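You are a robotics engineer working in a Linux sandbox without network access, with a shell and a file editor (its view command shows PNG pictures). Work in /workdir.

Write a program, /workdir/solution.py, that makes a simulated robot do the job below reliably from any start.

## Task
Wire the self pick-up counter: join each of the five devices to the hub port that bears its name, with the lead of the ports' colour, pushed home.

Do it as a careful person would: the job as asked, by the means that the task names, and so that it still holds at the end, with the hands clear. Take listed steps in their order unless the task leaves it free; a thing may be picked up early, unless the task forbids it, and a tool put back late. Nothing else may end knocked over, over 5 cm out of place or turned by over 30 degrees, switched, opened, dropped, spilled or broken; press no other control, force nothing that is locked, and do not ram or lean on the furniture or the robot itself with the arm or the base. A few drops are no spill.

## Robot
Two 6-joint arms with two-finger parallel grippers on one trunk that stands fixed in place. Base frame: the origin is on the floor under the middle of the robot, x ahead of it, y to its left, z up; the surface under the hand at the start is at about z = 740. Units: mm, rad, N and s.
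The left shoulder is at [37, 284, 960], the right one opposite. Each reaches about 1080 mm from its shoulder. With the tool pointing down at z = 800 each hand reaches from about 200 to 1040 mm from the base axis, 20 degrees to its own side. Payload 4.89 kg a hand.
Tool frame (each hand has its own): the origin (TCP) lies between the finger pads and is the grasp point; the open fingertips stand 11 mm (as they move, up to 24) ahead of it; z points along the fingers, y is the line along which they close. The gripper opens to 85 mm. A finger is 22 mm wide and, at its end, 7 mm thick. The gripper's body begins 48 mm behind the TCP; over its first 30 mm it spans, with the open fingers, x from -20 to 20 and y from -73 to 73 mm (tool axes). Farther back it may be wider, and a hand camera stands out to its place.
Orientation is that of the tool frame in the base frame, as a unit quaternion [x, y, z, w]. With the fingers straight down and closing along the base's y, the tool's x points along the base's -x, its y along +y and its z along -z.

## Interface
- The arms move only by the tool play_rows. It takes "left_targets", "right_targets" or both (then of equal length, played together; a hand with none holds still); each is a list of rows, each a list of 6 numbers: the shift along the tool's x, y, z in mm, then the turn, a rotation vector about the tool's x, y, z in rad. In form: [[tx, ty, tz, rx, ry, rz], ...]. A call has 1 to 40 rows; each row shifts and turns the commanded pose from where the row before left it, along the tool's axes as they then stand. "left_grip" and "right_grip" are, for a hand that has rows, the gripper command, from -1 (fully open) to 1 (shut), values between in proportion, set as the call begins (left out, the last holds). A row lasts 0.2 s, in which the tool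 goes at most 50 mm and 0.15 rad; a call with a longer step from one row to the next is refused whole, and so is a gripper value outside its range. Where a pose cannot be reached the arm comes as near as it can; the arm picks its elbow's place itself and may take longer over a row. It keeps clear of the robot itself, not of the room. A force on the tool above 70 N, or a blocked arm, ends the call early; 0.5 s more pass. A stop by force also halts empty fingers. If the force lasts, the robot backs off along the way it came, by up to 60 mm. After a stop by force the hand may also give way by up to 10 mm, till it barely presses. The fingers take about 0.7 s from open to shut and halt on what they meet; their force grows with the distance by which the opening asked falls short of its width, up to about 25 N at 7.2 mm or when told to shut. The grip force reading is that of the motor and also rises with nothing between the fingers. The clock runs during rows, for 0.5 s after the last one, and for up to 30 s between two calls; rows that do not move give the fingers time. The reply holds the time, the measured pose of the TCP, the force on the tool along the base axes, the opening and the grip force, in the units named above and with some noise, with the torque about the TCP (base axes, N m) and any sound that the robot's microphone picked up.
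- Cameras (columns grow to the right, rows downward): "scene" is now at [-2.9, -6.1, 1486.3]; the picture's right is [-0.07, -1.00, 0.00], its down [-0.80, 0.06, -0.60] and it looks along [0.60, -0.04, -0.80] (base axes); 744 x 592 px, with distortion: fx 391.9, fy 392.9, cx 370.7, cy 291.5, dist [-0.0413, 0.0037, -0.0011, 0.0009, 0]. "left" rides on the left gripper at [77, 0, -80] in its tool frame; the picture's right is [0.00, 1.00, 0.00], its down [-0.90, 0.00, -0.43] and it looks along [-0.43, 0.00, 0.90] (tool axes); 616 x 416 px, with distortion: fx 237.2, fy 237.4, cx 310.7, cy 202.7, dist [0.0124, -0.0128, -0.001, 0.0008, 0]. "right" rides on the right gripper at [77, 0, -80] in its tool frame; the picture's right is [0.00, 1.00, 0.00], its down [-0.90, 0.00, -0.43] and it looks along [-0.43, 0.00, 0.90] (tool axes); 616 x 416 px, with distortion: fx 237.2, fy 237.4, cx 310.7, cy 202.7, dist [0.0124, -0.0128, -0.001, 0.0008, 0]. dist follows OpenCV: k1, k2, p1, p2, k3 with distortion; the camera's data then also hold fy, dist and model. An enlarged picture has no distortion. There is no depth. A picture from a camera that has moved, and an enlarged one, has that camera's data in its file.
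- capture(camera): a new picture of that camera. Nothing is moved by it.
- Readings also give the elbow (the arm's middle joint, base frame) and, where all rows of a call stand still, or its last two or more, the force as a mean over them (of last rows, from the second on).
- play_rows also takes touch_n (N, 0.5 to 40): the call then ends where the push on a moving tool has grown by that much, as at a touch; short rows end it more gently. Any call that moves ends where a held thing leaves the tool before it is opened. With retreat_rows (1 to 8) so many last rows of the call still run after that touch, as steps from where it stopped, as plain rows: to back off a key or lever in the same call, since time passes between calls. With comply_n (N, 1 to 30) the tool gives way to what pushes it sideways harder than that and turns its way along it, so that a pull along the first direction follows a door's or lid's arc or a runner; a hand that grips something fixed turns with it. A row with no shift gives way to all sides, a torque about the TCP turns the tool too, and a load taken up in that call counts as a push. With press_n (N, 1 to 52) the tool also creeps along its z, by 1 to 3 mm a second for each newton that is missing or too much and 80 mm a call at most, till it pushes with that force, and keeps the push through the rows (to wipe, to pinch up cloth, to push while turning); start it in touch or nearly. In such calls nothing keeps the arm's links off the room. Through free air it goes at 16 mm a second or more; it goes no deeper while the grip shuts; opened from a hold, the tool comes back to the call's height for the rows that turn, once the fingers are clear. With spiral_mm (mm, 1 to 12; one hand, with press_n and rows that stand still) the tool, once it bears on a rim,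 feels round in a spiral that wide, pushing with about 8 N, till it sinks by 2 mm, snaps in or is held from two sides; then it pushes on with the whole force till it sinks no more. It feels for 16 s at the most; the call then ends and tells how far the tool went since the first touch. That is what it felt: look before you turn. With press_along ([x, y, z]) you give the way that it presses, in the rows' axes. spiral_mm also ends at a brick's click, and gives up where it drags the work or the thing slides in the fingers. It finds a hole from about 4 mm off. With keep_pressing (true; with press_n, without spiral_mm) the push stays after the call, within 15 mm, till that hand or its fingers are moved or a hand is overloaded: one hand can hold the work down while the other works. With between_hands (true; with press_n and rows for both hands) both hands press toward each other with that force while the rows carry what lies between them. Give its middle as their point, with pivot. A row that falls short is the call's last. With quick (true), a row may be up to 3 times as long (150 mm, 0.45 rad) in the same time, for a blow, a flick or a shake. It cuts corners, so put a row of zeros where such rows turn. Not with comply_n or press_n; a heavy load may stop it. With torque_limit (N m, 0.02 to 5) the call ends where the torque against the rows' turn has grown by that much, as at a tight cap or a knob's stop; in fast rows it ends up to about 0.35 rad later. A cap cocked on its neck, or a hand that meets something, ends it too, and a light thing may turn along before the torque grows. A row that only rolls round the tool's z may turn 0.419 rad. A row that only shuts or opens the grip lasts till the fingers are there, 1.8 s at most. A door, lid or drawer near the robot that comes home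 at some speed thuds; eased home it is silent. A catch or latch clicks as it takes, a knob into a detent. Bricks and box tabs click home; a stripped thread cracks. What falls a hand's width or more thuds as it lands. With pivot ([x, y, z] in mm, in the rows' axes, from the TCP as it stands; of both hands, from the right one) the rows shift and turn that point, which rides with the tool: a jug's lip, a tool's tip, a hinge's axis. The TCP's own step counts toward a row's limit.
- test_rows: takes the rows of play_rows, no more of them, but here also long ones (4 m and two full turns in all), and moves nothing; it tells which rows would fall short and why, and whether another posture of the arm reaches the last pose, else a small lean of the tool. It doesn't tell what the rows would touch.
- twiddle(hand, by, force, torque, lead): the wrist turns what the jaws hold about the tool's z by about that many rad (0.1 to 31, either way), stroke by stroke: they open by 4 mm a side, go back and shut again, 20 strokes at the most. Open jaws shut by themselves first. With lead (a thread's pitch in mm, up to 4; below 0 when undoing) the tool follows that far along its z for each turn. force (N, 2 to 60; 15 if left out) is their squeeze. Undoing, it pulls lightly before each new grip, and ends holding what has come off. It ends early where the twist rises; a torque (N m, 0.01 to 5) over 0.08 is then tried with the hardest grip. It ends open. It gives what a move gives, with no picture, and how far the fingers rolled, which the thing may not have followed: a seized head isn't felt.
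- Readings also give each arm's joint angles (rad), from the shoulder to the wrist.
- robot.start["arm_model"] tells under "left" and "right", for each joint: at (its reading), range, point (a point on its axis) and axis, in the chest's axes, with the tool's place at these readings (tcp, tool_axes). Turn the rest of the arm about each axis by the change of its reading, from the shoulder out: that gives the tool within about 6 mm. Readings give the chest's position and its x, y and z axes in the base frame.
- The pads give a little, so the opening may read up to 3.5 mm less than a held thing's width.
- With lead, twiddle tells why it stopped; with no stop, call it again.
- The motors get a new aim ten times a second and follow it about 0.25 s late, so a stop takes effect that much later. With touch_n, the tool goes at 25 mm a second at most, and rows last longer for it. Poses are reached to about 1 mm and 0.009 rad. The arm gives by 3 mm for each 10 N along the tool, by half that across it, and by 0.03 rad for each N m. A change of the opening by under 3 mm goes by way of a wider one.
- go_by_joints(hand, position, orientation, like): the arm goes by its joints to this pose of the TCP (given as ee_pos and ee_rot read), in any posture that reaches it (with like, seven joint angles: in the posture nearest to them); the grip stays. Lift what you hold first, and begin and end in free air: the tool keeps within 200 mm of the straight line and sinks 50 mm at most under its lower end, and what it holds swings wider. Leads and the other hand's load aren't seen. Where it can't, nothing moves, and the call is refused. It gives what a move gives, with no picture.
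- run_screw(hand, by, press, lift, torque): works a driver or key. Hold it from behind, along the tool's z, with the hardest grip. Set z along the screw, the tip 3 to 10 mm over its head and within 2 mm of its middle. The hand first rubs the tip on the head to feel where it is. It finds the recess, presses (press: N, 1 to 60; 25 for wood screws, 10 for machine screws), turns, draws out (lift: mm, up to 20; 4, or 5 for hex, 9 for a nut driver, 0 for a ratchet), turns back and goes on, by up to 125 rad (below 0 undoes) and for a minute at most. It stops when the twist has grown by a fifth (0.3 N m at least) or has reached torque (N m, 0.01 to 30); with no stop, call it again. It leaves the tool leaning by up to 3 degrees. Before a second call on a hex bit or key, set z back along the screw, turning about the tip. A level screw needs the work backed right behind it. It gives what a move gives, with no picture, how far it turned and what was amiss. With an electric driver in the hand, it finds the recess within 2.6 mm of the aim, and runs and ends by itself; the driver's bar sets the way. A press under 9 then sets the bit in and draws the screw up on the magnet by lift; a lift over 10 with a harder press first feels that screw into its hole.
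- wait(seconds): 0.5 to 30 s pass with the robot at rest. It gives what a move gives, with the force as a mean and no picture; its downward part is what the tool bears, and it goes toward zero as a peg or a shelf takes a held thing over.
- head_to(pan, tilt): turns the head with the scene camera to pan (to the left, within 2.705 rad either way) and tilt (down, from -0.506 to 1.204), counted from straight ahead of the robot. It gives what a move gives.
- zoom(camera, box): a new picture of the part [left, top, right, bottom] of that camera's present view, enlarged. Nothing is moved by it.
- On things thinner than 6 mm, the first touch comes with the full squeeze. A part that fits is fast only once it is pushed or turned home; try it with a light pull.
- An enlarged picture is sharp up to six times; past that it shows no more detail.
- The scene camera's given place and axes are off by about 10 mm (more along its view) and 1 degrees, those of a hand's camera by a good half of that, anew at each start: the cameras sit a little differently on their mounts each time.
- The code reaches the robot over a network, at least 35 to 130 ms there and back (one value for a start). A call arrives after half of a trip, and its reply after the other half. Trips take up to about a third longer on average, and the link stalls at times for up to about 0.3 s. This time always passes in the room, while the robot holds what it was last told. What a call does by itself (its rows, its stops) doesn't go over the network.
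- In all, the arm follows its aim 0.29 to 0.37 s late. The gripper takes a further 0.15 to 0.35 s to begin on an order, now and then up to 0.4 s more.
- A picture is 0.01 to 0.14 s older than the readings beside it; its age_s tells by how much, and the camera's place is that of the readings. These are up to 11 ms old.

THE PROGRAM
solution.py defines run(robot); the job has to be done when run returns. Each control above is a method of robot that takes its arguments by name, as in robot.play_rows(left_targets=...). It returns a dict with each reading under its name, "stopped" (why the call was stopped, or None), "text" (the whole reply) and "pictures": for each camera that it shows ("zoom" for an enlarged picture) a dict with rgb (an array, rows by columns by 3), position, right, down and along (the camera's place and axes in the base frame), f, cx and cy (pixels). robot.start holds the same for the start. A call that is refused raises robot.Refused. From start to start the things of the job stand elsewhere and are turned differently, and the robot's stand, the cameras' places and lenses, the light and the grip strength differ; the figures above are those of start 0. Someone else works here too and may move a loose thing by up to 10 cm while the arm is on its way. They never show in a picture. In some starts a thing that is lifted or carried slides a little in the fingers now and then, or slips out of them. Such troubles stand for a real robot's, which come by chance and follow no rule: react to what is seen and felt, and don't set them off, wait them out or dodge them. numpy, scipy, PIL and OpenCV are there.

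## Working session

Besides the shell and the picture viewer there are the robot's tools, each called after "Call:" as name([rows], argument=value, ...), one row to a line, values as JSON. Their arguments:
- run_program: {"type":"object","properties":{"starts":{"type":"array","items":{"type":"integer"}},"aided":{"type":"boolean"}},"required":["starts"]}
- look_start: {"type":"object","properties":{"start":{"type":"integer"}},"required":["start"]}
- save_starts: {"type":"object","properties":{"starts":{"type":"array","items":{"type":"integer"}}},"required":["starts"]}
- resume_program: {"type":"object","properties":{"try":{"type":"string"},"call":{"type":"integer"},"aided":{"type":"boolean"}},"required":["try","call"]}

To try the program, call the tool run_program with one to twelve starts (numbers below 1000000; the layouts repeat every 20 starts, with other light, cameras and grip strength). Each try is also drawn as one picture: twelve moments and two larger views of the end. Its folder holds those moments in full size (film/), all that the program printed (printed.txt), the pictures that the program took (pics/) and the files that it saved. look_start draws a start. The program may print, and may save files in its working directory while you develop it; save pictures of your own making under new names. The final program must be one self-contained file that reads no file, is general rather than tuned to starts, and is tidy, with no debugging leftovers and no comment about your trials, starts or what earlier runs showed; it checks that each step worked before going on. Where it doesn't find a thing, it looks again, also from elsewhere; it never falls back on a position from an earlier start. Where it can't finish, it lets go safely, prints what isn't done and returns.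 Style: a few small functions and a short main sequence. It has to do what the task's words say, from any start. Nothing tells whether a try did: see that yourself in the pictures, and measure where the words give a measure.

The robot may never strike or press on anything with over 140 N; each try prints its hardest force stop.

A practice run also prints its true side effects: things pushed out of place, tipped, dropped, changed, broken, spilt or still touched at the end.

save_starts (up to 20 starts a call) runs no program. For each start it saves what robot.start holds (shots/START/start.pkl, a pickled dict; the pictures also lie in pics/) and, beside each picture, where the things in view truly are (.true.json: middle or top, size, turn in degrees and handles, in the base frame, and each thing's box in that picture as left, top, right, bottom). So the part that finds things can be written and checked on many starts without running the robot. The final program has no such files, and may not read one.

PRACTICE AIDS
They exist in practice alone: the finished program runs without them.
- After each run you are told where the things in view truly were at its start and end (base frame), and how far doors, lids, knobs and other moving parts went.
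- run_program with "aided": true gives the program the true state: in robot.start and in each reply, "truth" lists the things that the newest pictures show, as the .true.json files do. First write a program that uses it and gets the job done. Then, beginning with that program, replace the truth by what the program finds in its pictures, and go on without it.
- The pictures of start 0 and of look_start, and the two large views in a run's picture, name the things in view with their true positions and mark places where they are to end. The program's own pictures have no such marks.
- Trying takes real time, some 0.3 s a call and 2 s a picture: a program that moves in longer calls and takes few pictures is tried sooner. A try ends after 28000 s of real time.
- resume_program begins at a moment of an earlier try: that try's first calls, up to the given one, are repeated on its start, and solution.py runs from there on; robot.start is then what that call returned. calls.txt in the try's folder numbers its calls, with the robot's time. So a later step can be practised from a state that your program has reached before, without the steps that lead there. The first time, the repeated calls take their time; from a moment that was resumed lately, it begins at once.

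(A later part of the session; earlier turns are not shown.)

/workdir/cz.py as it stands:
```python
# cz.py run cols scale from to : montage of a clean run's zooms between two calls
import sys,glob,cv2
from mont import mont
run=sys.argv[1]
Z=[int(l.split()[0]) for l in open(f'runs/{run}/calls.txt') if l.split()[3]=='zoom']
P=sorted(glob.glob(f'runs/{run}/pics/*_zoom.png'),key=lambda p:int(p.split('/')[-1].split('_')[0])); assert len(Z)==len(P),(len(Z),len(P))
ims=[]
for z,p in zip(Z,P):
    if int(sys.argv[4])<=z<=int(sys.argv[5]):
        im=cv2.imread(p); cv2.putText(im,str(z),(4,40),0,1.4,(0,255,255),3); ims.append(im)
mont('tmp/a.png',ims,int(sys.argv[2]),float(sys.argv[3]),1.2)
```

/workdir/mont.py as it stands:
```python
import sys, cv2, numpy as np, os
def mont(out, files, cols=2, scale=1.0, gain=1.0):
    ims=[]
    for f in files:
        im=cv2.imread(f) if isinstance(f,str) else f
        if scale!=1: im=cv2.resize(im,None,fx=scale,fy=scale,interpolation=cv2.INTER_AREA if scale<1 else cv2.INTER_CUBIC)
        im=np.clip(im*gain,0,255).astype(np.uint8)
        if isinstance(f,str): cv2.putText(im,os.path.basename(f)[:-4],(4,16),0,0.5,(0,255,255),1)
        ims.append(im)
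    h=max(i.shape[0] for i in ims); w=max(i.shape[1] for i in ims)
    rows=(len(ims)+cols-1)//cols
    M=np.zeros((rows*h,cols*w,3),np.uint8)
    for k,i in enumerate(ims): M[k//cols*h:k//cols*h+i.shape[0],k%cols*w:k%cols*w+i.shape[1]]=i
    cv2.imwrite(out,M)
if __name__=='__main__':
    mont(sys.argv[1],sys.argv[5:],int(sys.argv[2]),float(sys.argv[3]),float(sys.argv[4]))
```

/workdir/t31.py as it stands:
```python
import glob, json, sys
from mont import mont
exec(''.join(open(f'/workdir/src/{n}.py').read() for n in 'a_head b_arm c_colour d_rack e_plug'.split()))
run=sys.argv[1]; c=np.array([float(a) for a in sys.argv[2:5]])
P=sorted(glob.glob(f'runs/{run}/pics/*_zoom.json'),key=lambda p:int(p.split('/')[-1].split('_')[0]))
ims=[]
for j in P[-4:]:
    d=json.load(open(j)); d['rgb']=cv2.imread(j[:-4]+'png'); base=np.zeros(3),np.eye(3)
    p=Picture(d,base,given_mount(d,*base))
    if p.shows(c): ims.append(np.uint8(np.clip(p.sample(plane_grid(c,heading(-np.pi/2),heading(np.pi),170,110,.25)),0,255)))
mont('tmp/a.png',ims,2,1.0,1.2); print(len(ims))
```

View /workdir/tmp/a.png

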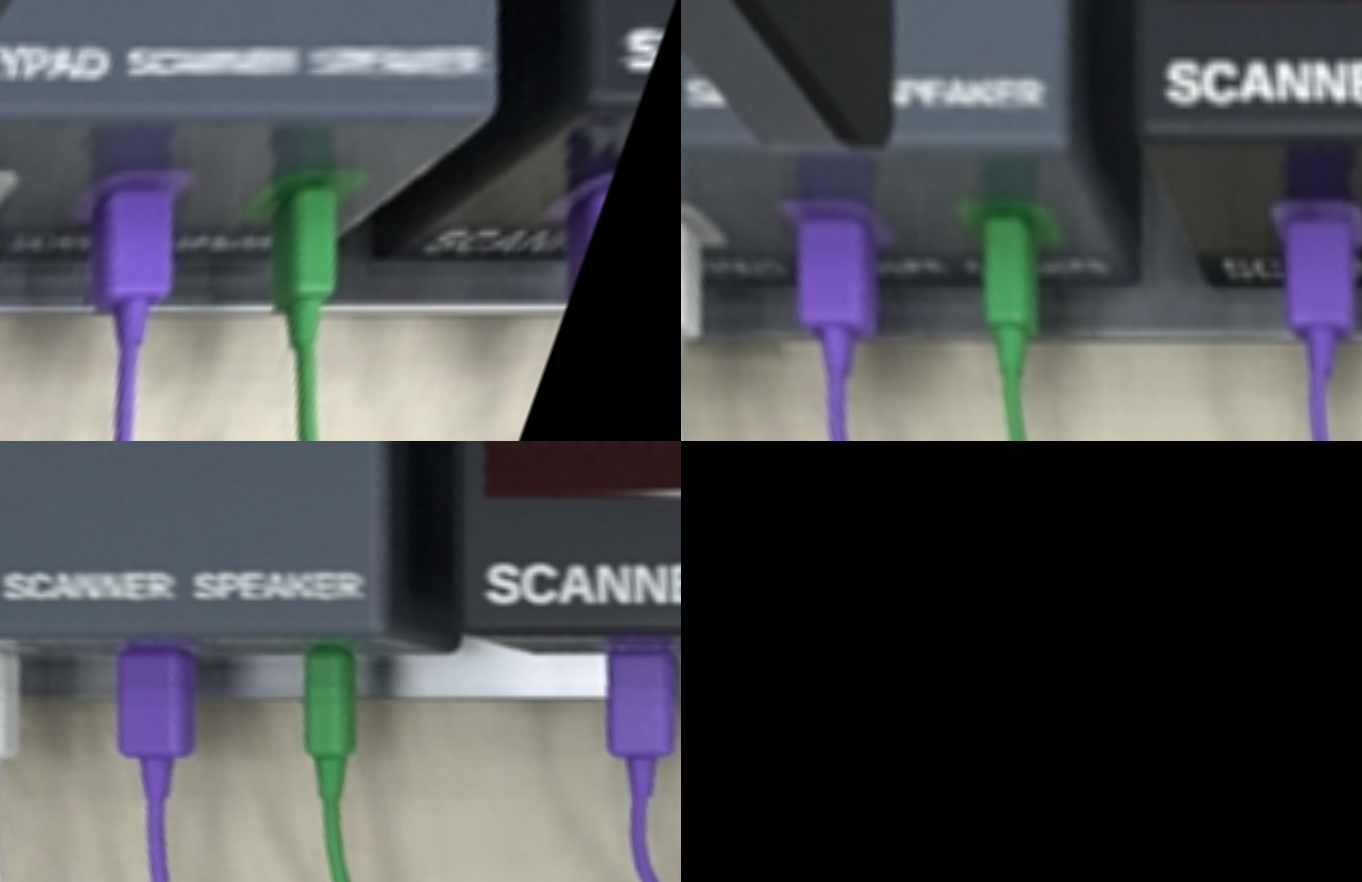

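Call:
run_program(starts=[271,272,273,274,275,277,278,279,282,283,293,296])

```text
start 271: the program ran to its end; ended at 675 s after 303 calls; force stops 0; side effects: none; picture: runs/061_start271/film.png
truly, at the start (base frame, mm): red lead middle [453.0, 56.0, 743.0]; red plug middle [422.0, 306.0, 746.0], turned 7.0 degrees; red plug middle [486.0, -194.0, 746.0], turned -173.0 degrees; purple lead middle [419.0, -132.0, 742.0]; purple plug middle [407.0, 100.0, 745.0], turned 3.0 degrees; purple plug middle [433.0, -363.0, 745.0], turned -177.0 degrees; yellow lead middle [346.0, -20.0, 744.0]; yellow plug middle [328.0, 219.0, 746.0], turned -11.0 degrees; yellow plug middle [375.0, -257.0, 746.0], turned 177.0 degrees; green lead middle [357.0, -73.0, 742.0]; green plug middle [401.0, 187.0, 745.0], turned -10.0 degrees; green plug middle [313.0, -332.0, 745.0], turned 171.0 degrees; white lead middle [281.0, 4.0, 742.0]; white plug middle [274.0, 264.0, 745.0], turned 2.0 degrees; white plug middle [289.0, -257.0, 745.0], turned -178.0 degrees; battery middle [411.0, -517.0, 767.0], turned -90.0 degrees
truly, at the end (base frame, mm): red lead middle [388.0, 165.0, 754.0]; red plug middle [512.0, 265.0, 775.0], turned -90.0 degrees; red plug middle [512.0, 63.0, 774.0], turned -90.0 degrees; purple lead middle [396.0, -144.0, 756.0]; purple plug middle [512.0, -69.0, 775.0], turned -90.0 degrees; purple plug middle [512.0, -192.0, 775.0], turned -90.0 degrees; yellow lead middle [386.0, 91.0, 756.0]; yellow plug middle [513.0, 160.0, 775.0], turned -90.0 degrees; yellow plug middle [513.0, 19.0, 775.0], turned -90.0 degrees; green lead middle [386.0, -241.0, 755.0]; green plug middle [514.0, -113.0, 775.0], turned -90.0 degrees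; green plug middle [514.0, -366.0, 775.0], turned -90.0 degrees; white lead middle [387.0, -156.0, 756.0]; white plug middle [510.0, -25.0, 775.0], turned -90.0 degrees; white plug middle [510.0, -281.0, 774.0], turned -90.0 degrees; battery middle [411.0, -621.0, 767.0], turned -90.0 degrees
All five leads are plugged in.

start 272: the program ran to its end; ended at 627 s after 270 calls; force stops 0; side effects: none; picture: runs/061_start272/film.png
truly, at the start (base frame, mm): red lead middle [482.0, 113.0, 743.0]; red plug middle [473.0, 365.0, 746.0], turned 2.0 degrees; red plug middle [491.0, -138.0, 746.0], turned -178.0 degrees; purple lead middle [460.0, 43.0, 742.0]; purple plug middle [461.0, 274.0, 745.0], turned 0.0 degrees; purple plug middle [460.0, -189.0, 745.0], turned 180.0 degrees; yellow lead middle [414.0, 138.0, 743.0]; yellow plug middle [428.0, 381.0, 746.0], turned -3.0 degrees; yellow plug middle [399.0, -106.0, 746.0], turned 177.0 degrees; green lead middle [350.0, -3.0, 744.0]; green plug middle [368.0, 257.0, 746.0], turned -18.0 degrees; green plug middle [365.0, -262.0, 745.0], turned 179.0 degrees; white lead middle [343.0, 107.0, 744.0]; white plug middle [370.0, 365.0, 745.0], turned -2.0 degrees; white plug middle [357.0, -147.0, 747.0], turned -168.0 degrees; battery middle [461.0, -417.0, 767.0], turned -90.0 degrees
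truly, at the end (base frame, mm): red lead middle [439.0, 268.0, 755.0]; red plug middle [562.0, 365.0, 775.0], turned -90.0 degrees; red plug middle [562.0, 163.0, 775.0], turned -90.0 degrees; purple lead middle [445.0, -39.0, 755.0]; purple plug middle [561.0, 31.0, 775.0], turned -90.0 degrees; purple plug middle [561.0, -92.0, 775.0], turned -90.0 degrees; yellow lead middle [437.0, 196.0, 756.0]; yellow plug middle [564.0, 260.0, 775.0], turned -90.0 degrees; yellow plug middle [563.0, 119.0, 775.0], turned -90.0 degrees; green lead middle [439.0, -131.0, 758.0]; green plug middle [564.0, -13.0, 775.0], turned -90.0 degrees; green plug middle [564.0, -266.0, 775.0], turned -90.0 degrees; white lead middle [443.0, -74.0, 756.0]; white plug middle [560.0, 75.0, 775.0], turned -90.0 degrees; white plug middle [560.0, -181.0, 775.0], turned -90.0 degrees; battery middle [461.0, -573.0, 767.0], turned -90.0 degrees
All five leads are plugged in.

start 273: the program ran to its end; ended at 673 s after 291 calls; force stops 0; side effects: none; picture: runs/061_start273/film.png
truly, at the start (base frame, mm): red lead middle [554.0, 46.0, 743.0]; red plug middle [541.0, 298.0, 746.0], turned 3.0 degrees; red plug middle [561.0, -206.0, 746.0], turned 179.0 degrees; purple lead middle [557.0, -129.0, 742.0]; purple plug middle [527.0, 100.0, 745.0], turned 8.0 degrees; purple plug middle [589.0, -358.0, 745.0], turned -172.0 degrees; yellow lead middle [479.0, -25.0, 743.0]; yellow plug middle [495.0, 217.0, 746.0], turned 1.0 degrees; yellow plug middle [460.0, -267.0, 746.0], turned 176.0 degrees; green lead middle [513.0, -137.0, 743.0]; green plug middle [484.0, 126.0, 746.0], turned 10.0 degrees; green plug middle [538.0, -400.0, 745.0], turned -174.0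 degrees; white lead middle [411.0, 50.0, 742.0]; white plug middle [415.0, 310.0, 745.0], turned -1.0 degrees; white plug middle [409.0, -210.0, 745.0], turned 179.0 degrees; battery middle [511.0, -467.0, 767.0], turned -90.0 degrees
truly, at the end (base frame, mm): red lead middle [488.0, 221.0, 755.0]; red plug middle [612.0, 315.0, 775.0], turned -90.0 degrees; red plug middle [612.0, 113.0, 775.0], turned -90.0 degrees; purple lead middle [494.0, -98.0, 758.0]; purple plug middle [611.0, -19.0, 775.0], turned 90.0 degrees; purple plug middle [611.0, -142.0, 775.0], turned -90.0 degrees; yellow lead middle [486.0, 138.0, 756.0]; yellow plug middle [613.0, 210.0, 775.0], turned -90.0 degrees; yellow plug middle [614.0, 69.0, 775.0], turned -90.0 degrees; green lead middle [486.0, -191.0, 757.0]; green plug middle [614.0, -63.0, 775.0], turned -90.0 degrees; green plug middle [614.0, -316.0, 775.0], turned -90.0 degrees; white lead middle [488.0, -110.0, 757.0]; white plug middle [610.0, 25.0, 775.0], turned -90.0 degrees; white plug middle [610.0, -231.0, 775.0], turned -90.0 degrees; tag barrel middle [421.0, -623.0, 772.0], turned -90.0 degrees
All five leads are plugged in.

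start 274: the program ran to its end; ended at 814 s after 368 calls; force stops 0; side effects: none; picture: runs/061_start274/film.png
truly, at the start (base frame, mm): red lead middle [516.0, 143.0, 743.0]; red plug middle [537.0, 394.0, 746.0], turned -5.0 degrees; red plug middle [496.0, -108.0, 746.0], turned 175.0 degrees; purple lead middle [473.0, 21.0, 743.0]; purple plug middle [451.0, 252.0, 747.0], turned 5.0 degrees; purple plug middle [499.0, -209.0, 745.0], turned -174.0 degrees; yellow lead middle [438.0, 215.0, 743.0]; yellow plug middle [476.0, 455.0, 746.0], turned -9.0 degrees; yellow plug middle [403.0, -26.0, 746.0], turned 177.0 degrees; green lead middle [380.0, 63.0, 742.0]; green plug middle [397.0, 325.0, 745.0], turned -3.0 degrees; green plug middle [361.0, -198.0, 745.0], turned 178.0 degrees; white lead middle [358.0, 102.0, 743.0]; white plug middle [321.0, 359.0, 745.0], turned 10.0 degrees; white plug middle [419.0, -150.0, 745.0], turned -167.0 degrees; battery middle [461.0, -367.0, 767.0], turned -90.0 degrees
truly, at the end (base frame, mm): red lead middle [438.0, 321.0, 754.0]; red plug middle [562.0, 415.0, 774.0], turned -90.0 degrees; red plug middle [562.0, 213.0, 775.0], turned -90.0 degrees; purple lead middle [446.0, -13.0, 760.0]; purple plug middle [562.0, 81.0, 775.0], turned -90.0 degrees; purple plug middle [559.0, -46.0, 775.0], turned -77.0 degrees; yellow lead middle [437.0, 237.0, 754.0]; yellow plug middle [563.0, 310.0, 775.0], turned -90.0 degrees; yellow plug middle [563.0, 170.0, 775.0], turned -92.0 degrees; green lead middle [436.0, -94.0, 756.0]; green plug middle [564.0, 37.0, 775.0], turned -90.0 degrees; green plug middle [564.0, -216.0, 775.0], turned -90.0 degrees; white lead middle [441.0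, -14.0, 756.0]; white plug middle [560.0, 125.0, 775.0], turned -90.0 degrees; white plug middle [560.0, -131.0, 775.0], turned -90.0 degrees; battery middle [461.0, -523.0, 767.0], turned -90.0 degrees
All five leads are plugged in.

start 275: the program ran to its end; ended at 631 s after 271 calls; force stops 0; side effects: none; picture: runs/061_start275/film.png
truly, at the start (base frame, mm): red lead middle [456.0, 149.0, 743.0]; red plug middle [437.0, 400.0, 746.0], turned 5.0 degrees; red plug middle [478.0, -102.0, 746.0], turned -175.0 degrees; purple lead middle [417.0, -34.0, 742.0]; purple plug middle [394.0, 197.0, 745.0], turned 6.0 degrees; purple plug middle [442.0, -263.0, 745.0], turned -174.0 degrees; yellow lead middle [352.0, 161.0, 743.0]; yellow plug middle [329.0, 403.0, 746.0], turned 5.0 degrees; yellow plug middle [373.0, -82.0, 746.0], turned -175.0 degrees; green lead middle [440.0, 70.0, 742.0]; green plug middle [418.0, 334.0, 745.0], turned 5.0 degrees; green plug middle [461.0, -192.0, 745.0], turned -175.0 degrees; white lead middle [274.0, 123.0, 742.0]; white plug middle [281.0, 383.0, 745.0], turned -1.0 degrees; white plug middle [268.0, -137.0, 745.0], turned 179.0 degrees; battery middle [411.0, -367.0, 767.0], turned -90.0 degrees
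truly, at the end (base frame, mm): red lead middle [388.0, 318.0, 755.0]; red plug middle [512.0, 415.0, 775.0], turned -90.0 degrees; red plug middle [512.0, 213.0, 775.0], turned -90.0 degrees; purple lead middle [394.0, 11.0, 758.0]; purple plug middle [511.0, 81.0, 775.0], turned -90.0 degrees; purple plug middle [512.0, -42.0, 775.0], turned -90.0 degrees; yellow lead middle [386.0, 240.0, 756.0]; yellow plug middle [513.0, 310.0, 775.0], turned -90.0 degrees; yellow plug middle [514.0, 169.0, 775.0], turned -90.0 degrees; green lead middle [387.0, -86.0, 754.0]; green plug middle [514.0, 37.0, 775.0], turned -90.0 degrees; green plug middle [514.0, -216.0, 775.0], turned -90.0 degrees; white lead middle [388.0, -3.0, 757.0]; white plug middle [510.0, 125.0, 775.0], turned -90.0 degrees; white plug middle [510.0, -131.0, 775.0], turned -90.0 degrees; battery middle [411.0, -523.0, 767.0], turned -90.0 degrees
All five leads are plugged in.

start 277: the program ran to its end; ended at 631 s after 271 calls; force stops 0; side effects: none; picture: runs/061_start277/film.png
truly, at the start (base frame, mm): red lead middle [501.0, -19.0, 743.0]; red plug middle [480.0, 232.0, 746.0], turned 12.0 degrees; red plug middle [516.0, -271.0, 746.0], turned -176.0 degrees; purple lead middle [427.0, -141.0, 742.0]; purple plug middle [437.0, 91.0, 745.0], turned -2.0 degrees; purple plug middle [417.0, -372.0, 745.0], turned 178.0 degrees; yellow lead middle [458.0, -11.0, 743.0]; yellow plug middle [433.0, 231.0, 746.0], turned 6.0 degrees; yellow plug middle [481.0, -254.0, 747.0], turned -173.0 degrees; green lead middle [477.0, -184.0, 742.0]; green plug middle [469.0, 78.0, 745.0], turned 3.0 degrees; green plug middle [478.0, -446.0, 745.0], turned 179.0 degrees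; white lead middle [342.0, -31.0, 742.0]; white plug middle [338.0, 229.0, 745.0], turned 1.0 degrees; white plug middle [348.0, -292.0, 745.0], turned -179.0 degrees; battery middle [461.0, -517.0, 767.0], turned -90.0 degrees
truly, at the end (base frame, mm): red lead middle [438.0, 168.0, 754.0]; red plug middle [561.0, 265.0, 774.0], turned -90.0 degrees; red plug middle [562.0, 63.0, 775.0], turned -90.0 degrees; purple lead middle [445.0, -138.0, 758.0]; purple plug middle [561.0, -69.0, 775.0], turned -90.0 degrees; purple plug middle [561.0, -192.0, 775.0], turned -90.0 degrees; yellow lead middle [436.0, 90.0, 756.0]; yellow plug middle [563.0, 160.0, 775.0], turned -90.0 degrees; yellow plug middle [564.0, 19.0, 775.0], turned -90.0 degrees; green lead middle [437.0, -239.0, 754.0]; green plug middle [564.0, -113.0, 775.0], turned -90.0 degrees; green plug middle [564.0, -366.0, 775.0], turned -90.0 degrees; white lead middle [437.0, -154.0, 756.0]; white plug middle [560.0, -25.0, 775.0], turned -90.0 degrees; white plug middle [560.0, -281.0, 775.0], turned -90.0 degrees; battery middle [461.0, -621.0, 767.0], turned -90.0 degrees
All five leads are plugged in.

start 278: the program ran to its end; ended at 844 s after 350 calls; force stops 1, the hardest at 70 N; side effects: none; picture: runs/061_start278/film.png
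truly, at the start (base frame, mm): red lead middle [608.0, 121.0, 743.0]; red plug middle [628.0, 370.0, 746.0], turned -6.0 degrees; red plug middle [592.0, -128.0, 746.0], turned 179.0 degrees; purple lead middle [608.0, 8.0, 742.0]; purple plug middle [642.0, 234.0, 745.0], turned -2.0 degrees; purple plug middle [548.0, -212.0, 745.0], turned 170.0 degrees; yellow lead middle [516.0, 148.0, 743.0]; yellow plug middle [515.0, 392.0, 746.0], turned 0.0 degrees; yellow plug middle [514.0, -95.0, 746.0], turned 180.0 degrees; green lead middle [503.0, -75.0, 742.0]; green plug middle [497.0, 190.0, 745.0], turned 1.0 degrees; green plug middle [507.0, -338.0, 745.0], turned -179.0 degrees; white lead middle [424.0, 81.0, 742.0]; white plug middle [417.0, 341.0, 745.0], turned 2.0 degrees; white plug middle [433.0, -179.0, 745.0], turned -178.0 degrees; battery middle [561.0, -417.0, 767.0], turned -90.0 degrees
truly, at the end (base frame, mm): red lead middle [538.0, 269.0, 754.0]; red plug middle [662.0, 365.0, 775.0], turned -90.0 degrees; red plug middle [662.0, 163.0, 775.0], turned -90.0 degrees; purple lead middle [545.0, -40.0, 757.0]; purple plug middle [662.0, 31.0, 775.0], turned -90.0 degrees; purple plug middle [662.0, -92.0, 775.0], turned -90.0 degrees; yellow lead middle [537.0, 194.0, 755.0]; yellow plug middle [664.0, 260.0, 775.0], turned -90.0 degrees; yellow plug middle [664.0, 119.0, 775.0], turned -90.0 degrees; green lead middle [537.0, -144.0, 754.0]; green plug middle [664.0, -13.0, 775.0], turned -90.0 degrees; green plug middle [664.0, -266.0, 775.0], turned -90.0 degrees; white lead middle [537.0, -54.0, 757.0]; white plug middle [660.0, 75.0, 775.0], turned -90.0 degrees; white plug middle [660.0, -181.0, 775.0], turned -90.0 degrees; tag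 barrel middle [471.0, -573.0, 772.0], turned -90.0 degrees
All five leads are plugged in.

start 279: the program ran to its end; ended at 689 s after 292 calls; force stops 0; side effects: none; picture: runs/061_start279/film.png
truly, at the start (base frame, mm): red lead middle [441.0, 156.0, 743.0]; red plug middle [404.0, 405.0, 746.0], turned 8.0 degrees; red plug middle [476.0, -94.0, 746.0], turned -172.0 degrees; purple lead middle [381.0, -25.0, 742.0]; purple plug middle [396.0, 206.0, 745.0], turned -5.0 degrees; purple plug middle [363.0, -255.0, 745.0], turned 175.0 degrees; yellow lead middle [433.0, 55.0, 743.0]; yellow plug middle [401.0, 296.0, 746.0], turned 11.0 degrees; yellow plug middle [452.0, -189.0, 746.0], turned -173.0 degrees; green lead middle [331.0, -81.0, 742.0]; green plug middle [311.0, 182.0, 745.0], turned 4.0 degrees; green plug middle [351.0, -345.0, 745.0], turned -173.0 degrees; white lead middle [275.0, 140.0, 742.0]; white plug middle [278.0, 400.0, 745.0], turned -1.0 degrees; white plug middle [274.0, -120.0, 745.0], turned 179.0 degrees; battery middle [411.0, -417.0, 767.0], turned -90.0 degrees
truly, at the end (base frame, mm): red lead middle [389.0, 261.0, 754.0]; red plug middle [512.0, 365.0, 775.0], turned -90.0 degrees; red plug middle [512.0, 163.0, 775.0], turned -90.0 degrees; purple lead middle [400.0, -62.0, 756.0]; purple plug middle [511.0, 31.0, 775.0], turned -90.0 degrees; purple plug middle [511.0, -92.0, 775.0], turned -90.0 degrees; yellow lead middle [386.0, 189.0, 756.0]; yellow plug middle [514.0, 260.0, 775.0], turned -90.0 degrees; yellow plug middle [514.0, 119.0, 775.0], turned -90.0 degrees; green lead middle [388.0, -126.0, 755.0]; green plug middle [514.0, -13.0, 775.0], turned -90.0 degrees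; green plug middle [514.0, -266.0, 775.0], turned -90.0 degrees; white lead middle [388.0, -56.0, 756.0]; white plug middle [510.0, 75.0, 775.0], turned -90.0 degrees; white plug middle [510.0, -181.0, 775.0], turned -90.0 degrees; battery middle [411.0, -573.0, 767.0], turned -90.0 degrees
All five leads are plugged in.

start 282: the program ran to its end; ended at 603 s after 269 calls; force stops 0; side effects: none; picture: runs/061_start282/film.png
truly, at the start (base frame, mm): red lead middle [420.0, 9.0, 743.0]; red plug middle [412.0, 261.0, 746.0], turned 2.0 degrees; red plug middle [430.0, -242.0, 746.0], turned -178.0 degrees; purple lead middle [470.0, -229.0, 742.0]; purple plug middle [483.0, 2.0, 745.0], turned -3.0 degrees; purple plug middle [459.0, -460.0, 745.0], turned 177.0 degrees; yellow lead middle [358.0, -32.0, 743.0]; yellow plug middle [351.0, 211.0, 746.0], turned 1.0 degrees; yellow plug middle [363.0, -275.0, 746.0], turned -179.0 degrees; green lead middle [338.0, -199.0, 742.0]; green plug middle [325.0, 65.0, 745.0], turned 3.0 degrees; green plug middle [350.0, -462.0, 745.0], turned -177.0 degrees; white lead middle [272.0, 33.0, 742.0]; white plug middle [282.0, 293.0, 745.0], turned -2.0 degrees; white plug middle [264.0, -227.0, 745.0], turned 178.0 degrees
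truly, at the end (base frame, mm): red lead middle [388.0, 167.0, 755.0]; red plug middle [512.0, 265.0, 775.0], turned -90.0 degrees; red plug middle [512.0, 63.0, 775.0], turned -90.0 degrees; purple lead middle [396.0, -144.0, 756.0]; purple plug middle [511.0, -69.0, 775.0], turned -90.0 degrees; purple plug middle [511.0, -192.0, 775.0], turned -90.0 degrees; yellow lead middle [386.0, 90.0, 756.0]; yellow plug middle [514.0, 160.0, 775.0], turned -90.0 degrees; yellow plug middle [514.0, 19.0, 775.0], turned -90.0 degrees; green lead middle [387.0, -242.0, 756.0]; green plug middle [514.0, -113.0, 775.0], turned -90.0 degrees; green plug middle [514.0, -366.0, 775.0], turned -90.0 degrees; white lead middle [387.0, -156.0, 757.0]; white plug middle [510.0, -25.0, 775.0], turned -90.0 degrees; white plug middle [510.0, -281.0, 775.0], turned -89.0 degrees; battery middle [411.0, -621.0, 767.0], turned -90.0 degrees
All five leads are plugged in.

start 283: the program ran to its end; ended at 703 s after 299 calls; force stops 0; side effects: none; picture: runs/061_start283/film.png
truly, at the start (base frame, mm): red lead middle [483.0, -106.0, 743.0]; red plug middle [488.0, 145.0, 746.0], turned -1.0 degrees; red plug middle [480.0, -358.0, 746.0], turned 179.0 degrees; purple lead middle [425.0, -163.0, 742.0]; purple plug middle [422.0, 68.0, 745.0], turned -1.0 degrees; purple plug middle [419.0, -393.0, 745.0], turned 179.0 degrees; yellow lead middle [394.0, -77.0, 743.0]; yellow plug middle [345.0, 161.0, 746.0], turned 11.0 degrees; yellow plug middle [437.0, -316.0, 747.0], turned -173.0 degrees; green lead middle [340.0, -212.0, 742.0]; green plug middle [328.0, 52.0, 745.0], turned 2.0 degrees; green plug middle [351.0, -476.0, 745.0], turned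 -178.0 degrees; white lead middle [290.0, -4.0, 742.0]; white plug middle [283.0, 256.0, 745.0], turned 2.0 degrees; white plug middle [299.0, -265.0, 745.0], turned -178.0 degrees; battery middle [411.0, -567.0, 767.0], turned -90.0 degrees
truly, at the end (base frame, mm): red lead middle [388.0, 114.0, 755.0]; red plug middle [512.0, 215.0, 775.0], turned -90.0 degrees; red plug middle [512.0, 13.0, 775.0], turned -90.0 degrees; purple lead middle [393.0, -182.0, 757.0]; purple plug middle [512.0, -119.0, 775.0], turned -90.0 degrees; purple plug middle [511.0, -242.0, 775.0], turned -90.0 degrees; yellow lead middle [386.0, 32.0, 757.0]; yellow plug middle [513.0, 110.0, 775.0], turned -90.0 degrees; yellow plug middle [512.0, -31.0, 775.0], turned -90.0 degrees; green lead middle [387.0, -293.0, 754.0]; green plug middle [514.0, -163.0, 775.0], turned -90.0 degrees; green plug middle [514.0, -416.0, 775.0], turned -90.0 degrees; white lead middle [388.0, -206.0, 757.0]; white plug middle [510.0, -75.0, 775.0], turned -90.0 degrees; white plug middle [510.0, -331.0, 775.0], turned -90.0 degrees; battery middle [411.0, -619.0, 767.0], turned -90.0 degrees
All five leads are plugged in.

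start 293: the program ran to its end; ended at 778 s after 321 calls; force stops 0; side effects: none; picture: runs/061_start293/film.png
truly, at the start (base frame, mm): red lead middle [554.0, 47.0, 743.0]; red plug middle [541.0, 298.0, 746.0], turned 3.0 degrees; red plug middle [561.0, -205.0, 746.0], turned 179.0 degrees; purple lead middle [557.0, -129.0, 742.0]; purple plug middle [527.0, 101.0, 745.0], turned 8.0 degrees; purple plug middle [589.0, -358.0, 745.0], turned -172.0 degrees; yellow lead middle [479.0, -24.0, 743.0]; yellow plug middle [495.0, 217.0, 746.0], turned 1.0 degrees; yellow plug middle [460.0, -267.0, 746.0], turned 176.0 degrees; green lead middle [513.0, -137.0, 743.0]; green plug middle [484.0, 126.0, 746.0], turned 10.0 degrees; green plug middle [538.0, -400.0, 745.0], turned -174.0 degrees; white lead middle [411.0, 50.0, 742.0]; white plug middle [415.0, 310.0, 745.0], turned -1.0 degrees; white plug middle [409.0, -210.0, 745.0], turned 179.0 degrees; battery middle [511.0, -467.0, 767.0], turned -90.0 degrees
truly, at the end (base frame, mm): red lead middle [488.0, 221.0, 755.0]; red plug middle [612.0, 315.0, 775.0], turned -90.0 degrees; red plug middle [612.0, 113.0, 775.0], turned -90.0 degrees; purple lead middle [495.0, -103.0, 760.0]; purple plug middle [612.0, -19.0, 775.0], turned 90.0 degrees; purple plug middle [612.0, -142.0, 775.0], turned 90.0 degrees; yellow lead middle [487.0, 145.0, 756.0]; yellow plug middle [613.0, 210.0, 775.0], turned -90.0 degrees; yellow plug middle [613.0, 69.0, 775.0], turned -90.0 degrees; green lead middle [488.0, -180.0, 756.0]; green plug middle [614.0, -63.0, 775.0], turned -90.0 degrees; green plug middle [614.0, -316.0, 775.0], turned -90.0 degrees; white lead middle [488.0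, -107.0, 758.0]; white plug middle [610.0, 25.0, 775.0], turned -90.0 degrees; white plug middle [610.0, -231.0, 775.0], turned -90.0 degrees; tag barrel middle [421.0, -623.0, 772.0], turned -90.0 degrees
All five leads are plugged in.

start 296: the program ran to its end; ended at 800 s after 339 calls; force stops 0; side effects: none; picture: runs/061_start296/film.png
truly, at the start (base frame, mm): red lead middle [374.0, 109.0, 743.0]; red plug middle [349.0, 359.0, 746.0], turned 6.0 degrees; red plug middle [399.0, -142.0, 746.0], turned -174.0 degrees; purple lead middle [417.0, -89.0, 742.0]; purple plug middle [435.0, 142.0, 745.0], turned -4.0 degrees; purple plug middle [399.0, -319.0, 745.0], turned 176.0 degrees; yellow lead middle [337.0, -29.0, 744.0]; yellow plug middle [344.0, 210.0, 746.0], turned -5.0 degrees; yellow plug middle [309.0, -261.0, 746.0], turned 154.0 degrees; green lead middle [312.0, -115.0, 742.0]; green plug middle [363.0, 143.0, 745.0], turned -10.0 degrees; green plug middle [251.0, -371.0, 745.0], turned 165.0 degrees; white lead middle [238.0, 52.0, 742.0]; white plug middle [248.0, 312.0, 745.0], turned -2.0 degrees; white plug middle [229.0, -208.0, 745.0], turned 178.0 degrees
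truly, at the end (base frame, mm): red lead middle [338.0, 210.0, 754.0]; red plug middle [462.0, 315.0, 775.0], turned -90.0 degrees; red plug middle [462.0, 113.0, 775.0], turned -90.0 degrees; purple lead middle [345.0, -80.0, 755.0]; purple plug middle [461.0, -19.0, 775.0], turned -90.0 degrees; purple plug middle [461.0, -142.0, 775.0], turned -90.0 degrees; yellow lead middle [337.0, 146.0, 756.0]; yellow plug middle [464.0, 210.0, 775.0], turned -90.0 degrees; yellow plug middle [463.0, 69.0, 775.0], turned -90.0 degrees; green lead middle [340.0, -202.0, 754.0]; green plug middle [464.0, -63.0, 775.0], turned -90.0 degrees; green plug middle [464.0, -316.0, 775.0], turned -90.0 degrees; white lead middle [338.0, -107.0, 757.0]; white plug middle [460.0, 25.0, 775.0], turned -90.0 degrees; white plug middle [460.0, -231.0, 775.0], turned -90.0 degrees; battery middle [361.0, -623.0, 767.0], turned -90.0 degrees
All five leads are plugged in.
```

```bash
cd /workdir; python t31.py 061_start274 561 -42 780 && cp tmp/a.png tmp/b.png; for r in 274 278; do awk '{printf "%s", ($4=="zoom"?"Z":$4=="test_rows"?"t":$4=="play_rows"?"p":"J"); if (NR%100==0) print ""}' runs/061_start$r/calls.txt; echo; echo; done; python cz.py 061_start274 6 0.42 130 370 && echo ok
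```

```text
2
ppZpZpZpZpZpZppZpZpZpZpZppZpZptpZpZtpppppZppppppppZpZptpZpZtpppppZpppppppZpZpptttttttttttttppppppZpZ
ptpZpZtppppppZppppppppZpZptpZpZtppppppZppppZpZptpZpZtppppppZpppppppZpZptpZpZtpppppZppppppppZpZptpZpZ
tpppppZpppppppZpZptpZpZtppppppZppppppppZpZptpZpZtpppppZpppppppZpZptpZpZtpppppZpppppppZpZptpZpZtppppp
ZpppppppZpZptpZpZtpppppZpppppppZpZpZpZptppppppppptpppppppppZpZpZpZpp

ppZpZpZpZpZpZppZpZpZpZpZppZpZptpZpZtpppppZppppppppZpZptpZpZtppppppppppZpZptpZpZtppppppppppZpZptpZpZt
ppppppppppZpZptpppppppppppppppZpZptpZpZtpppppZpppppppZpZptpZpZtpppppZppppppppZpZptpZpZtpppppZppppppp
ZpZptpZpZtpppppZppppppppZpZptpZpZtppppppZpppppppZpZptpZpZtpppppZpppppppZpZptpZpZtppppppZpppppppZpZpt
pZpZtpppppZpppppppZpZptpZpZtpppppZpppppppZpZpZpZpp

ok
```

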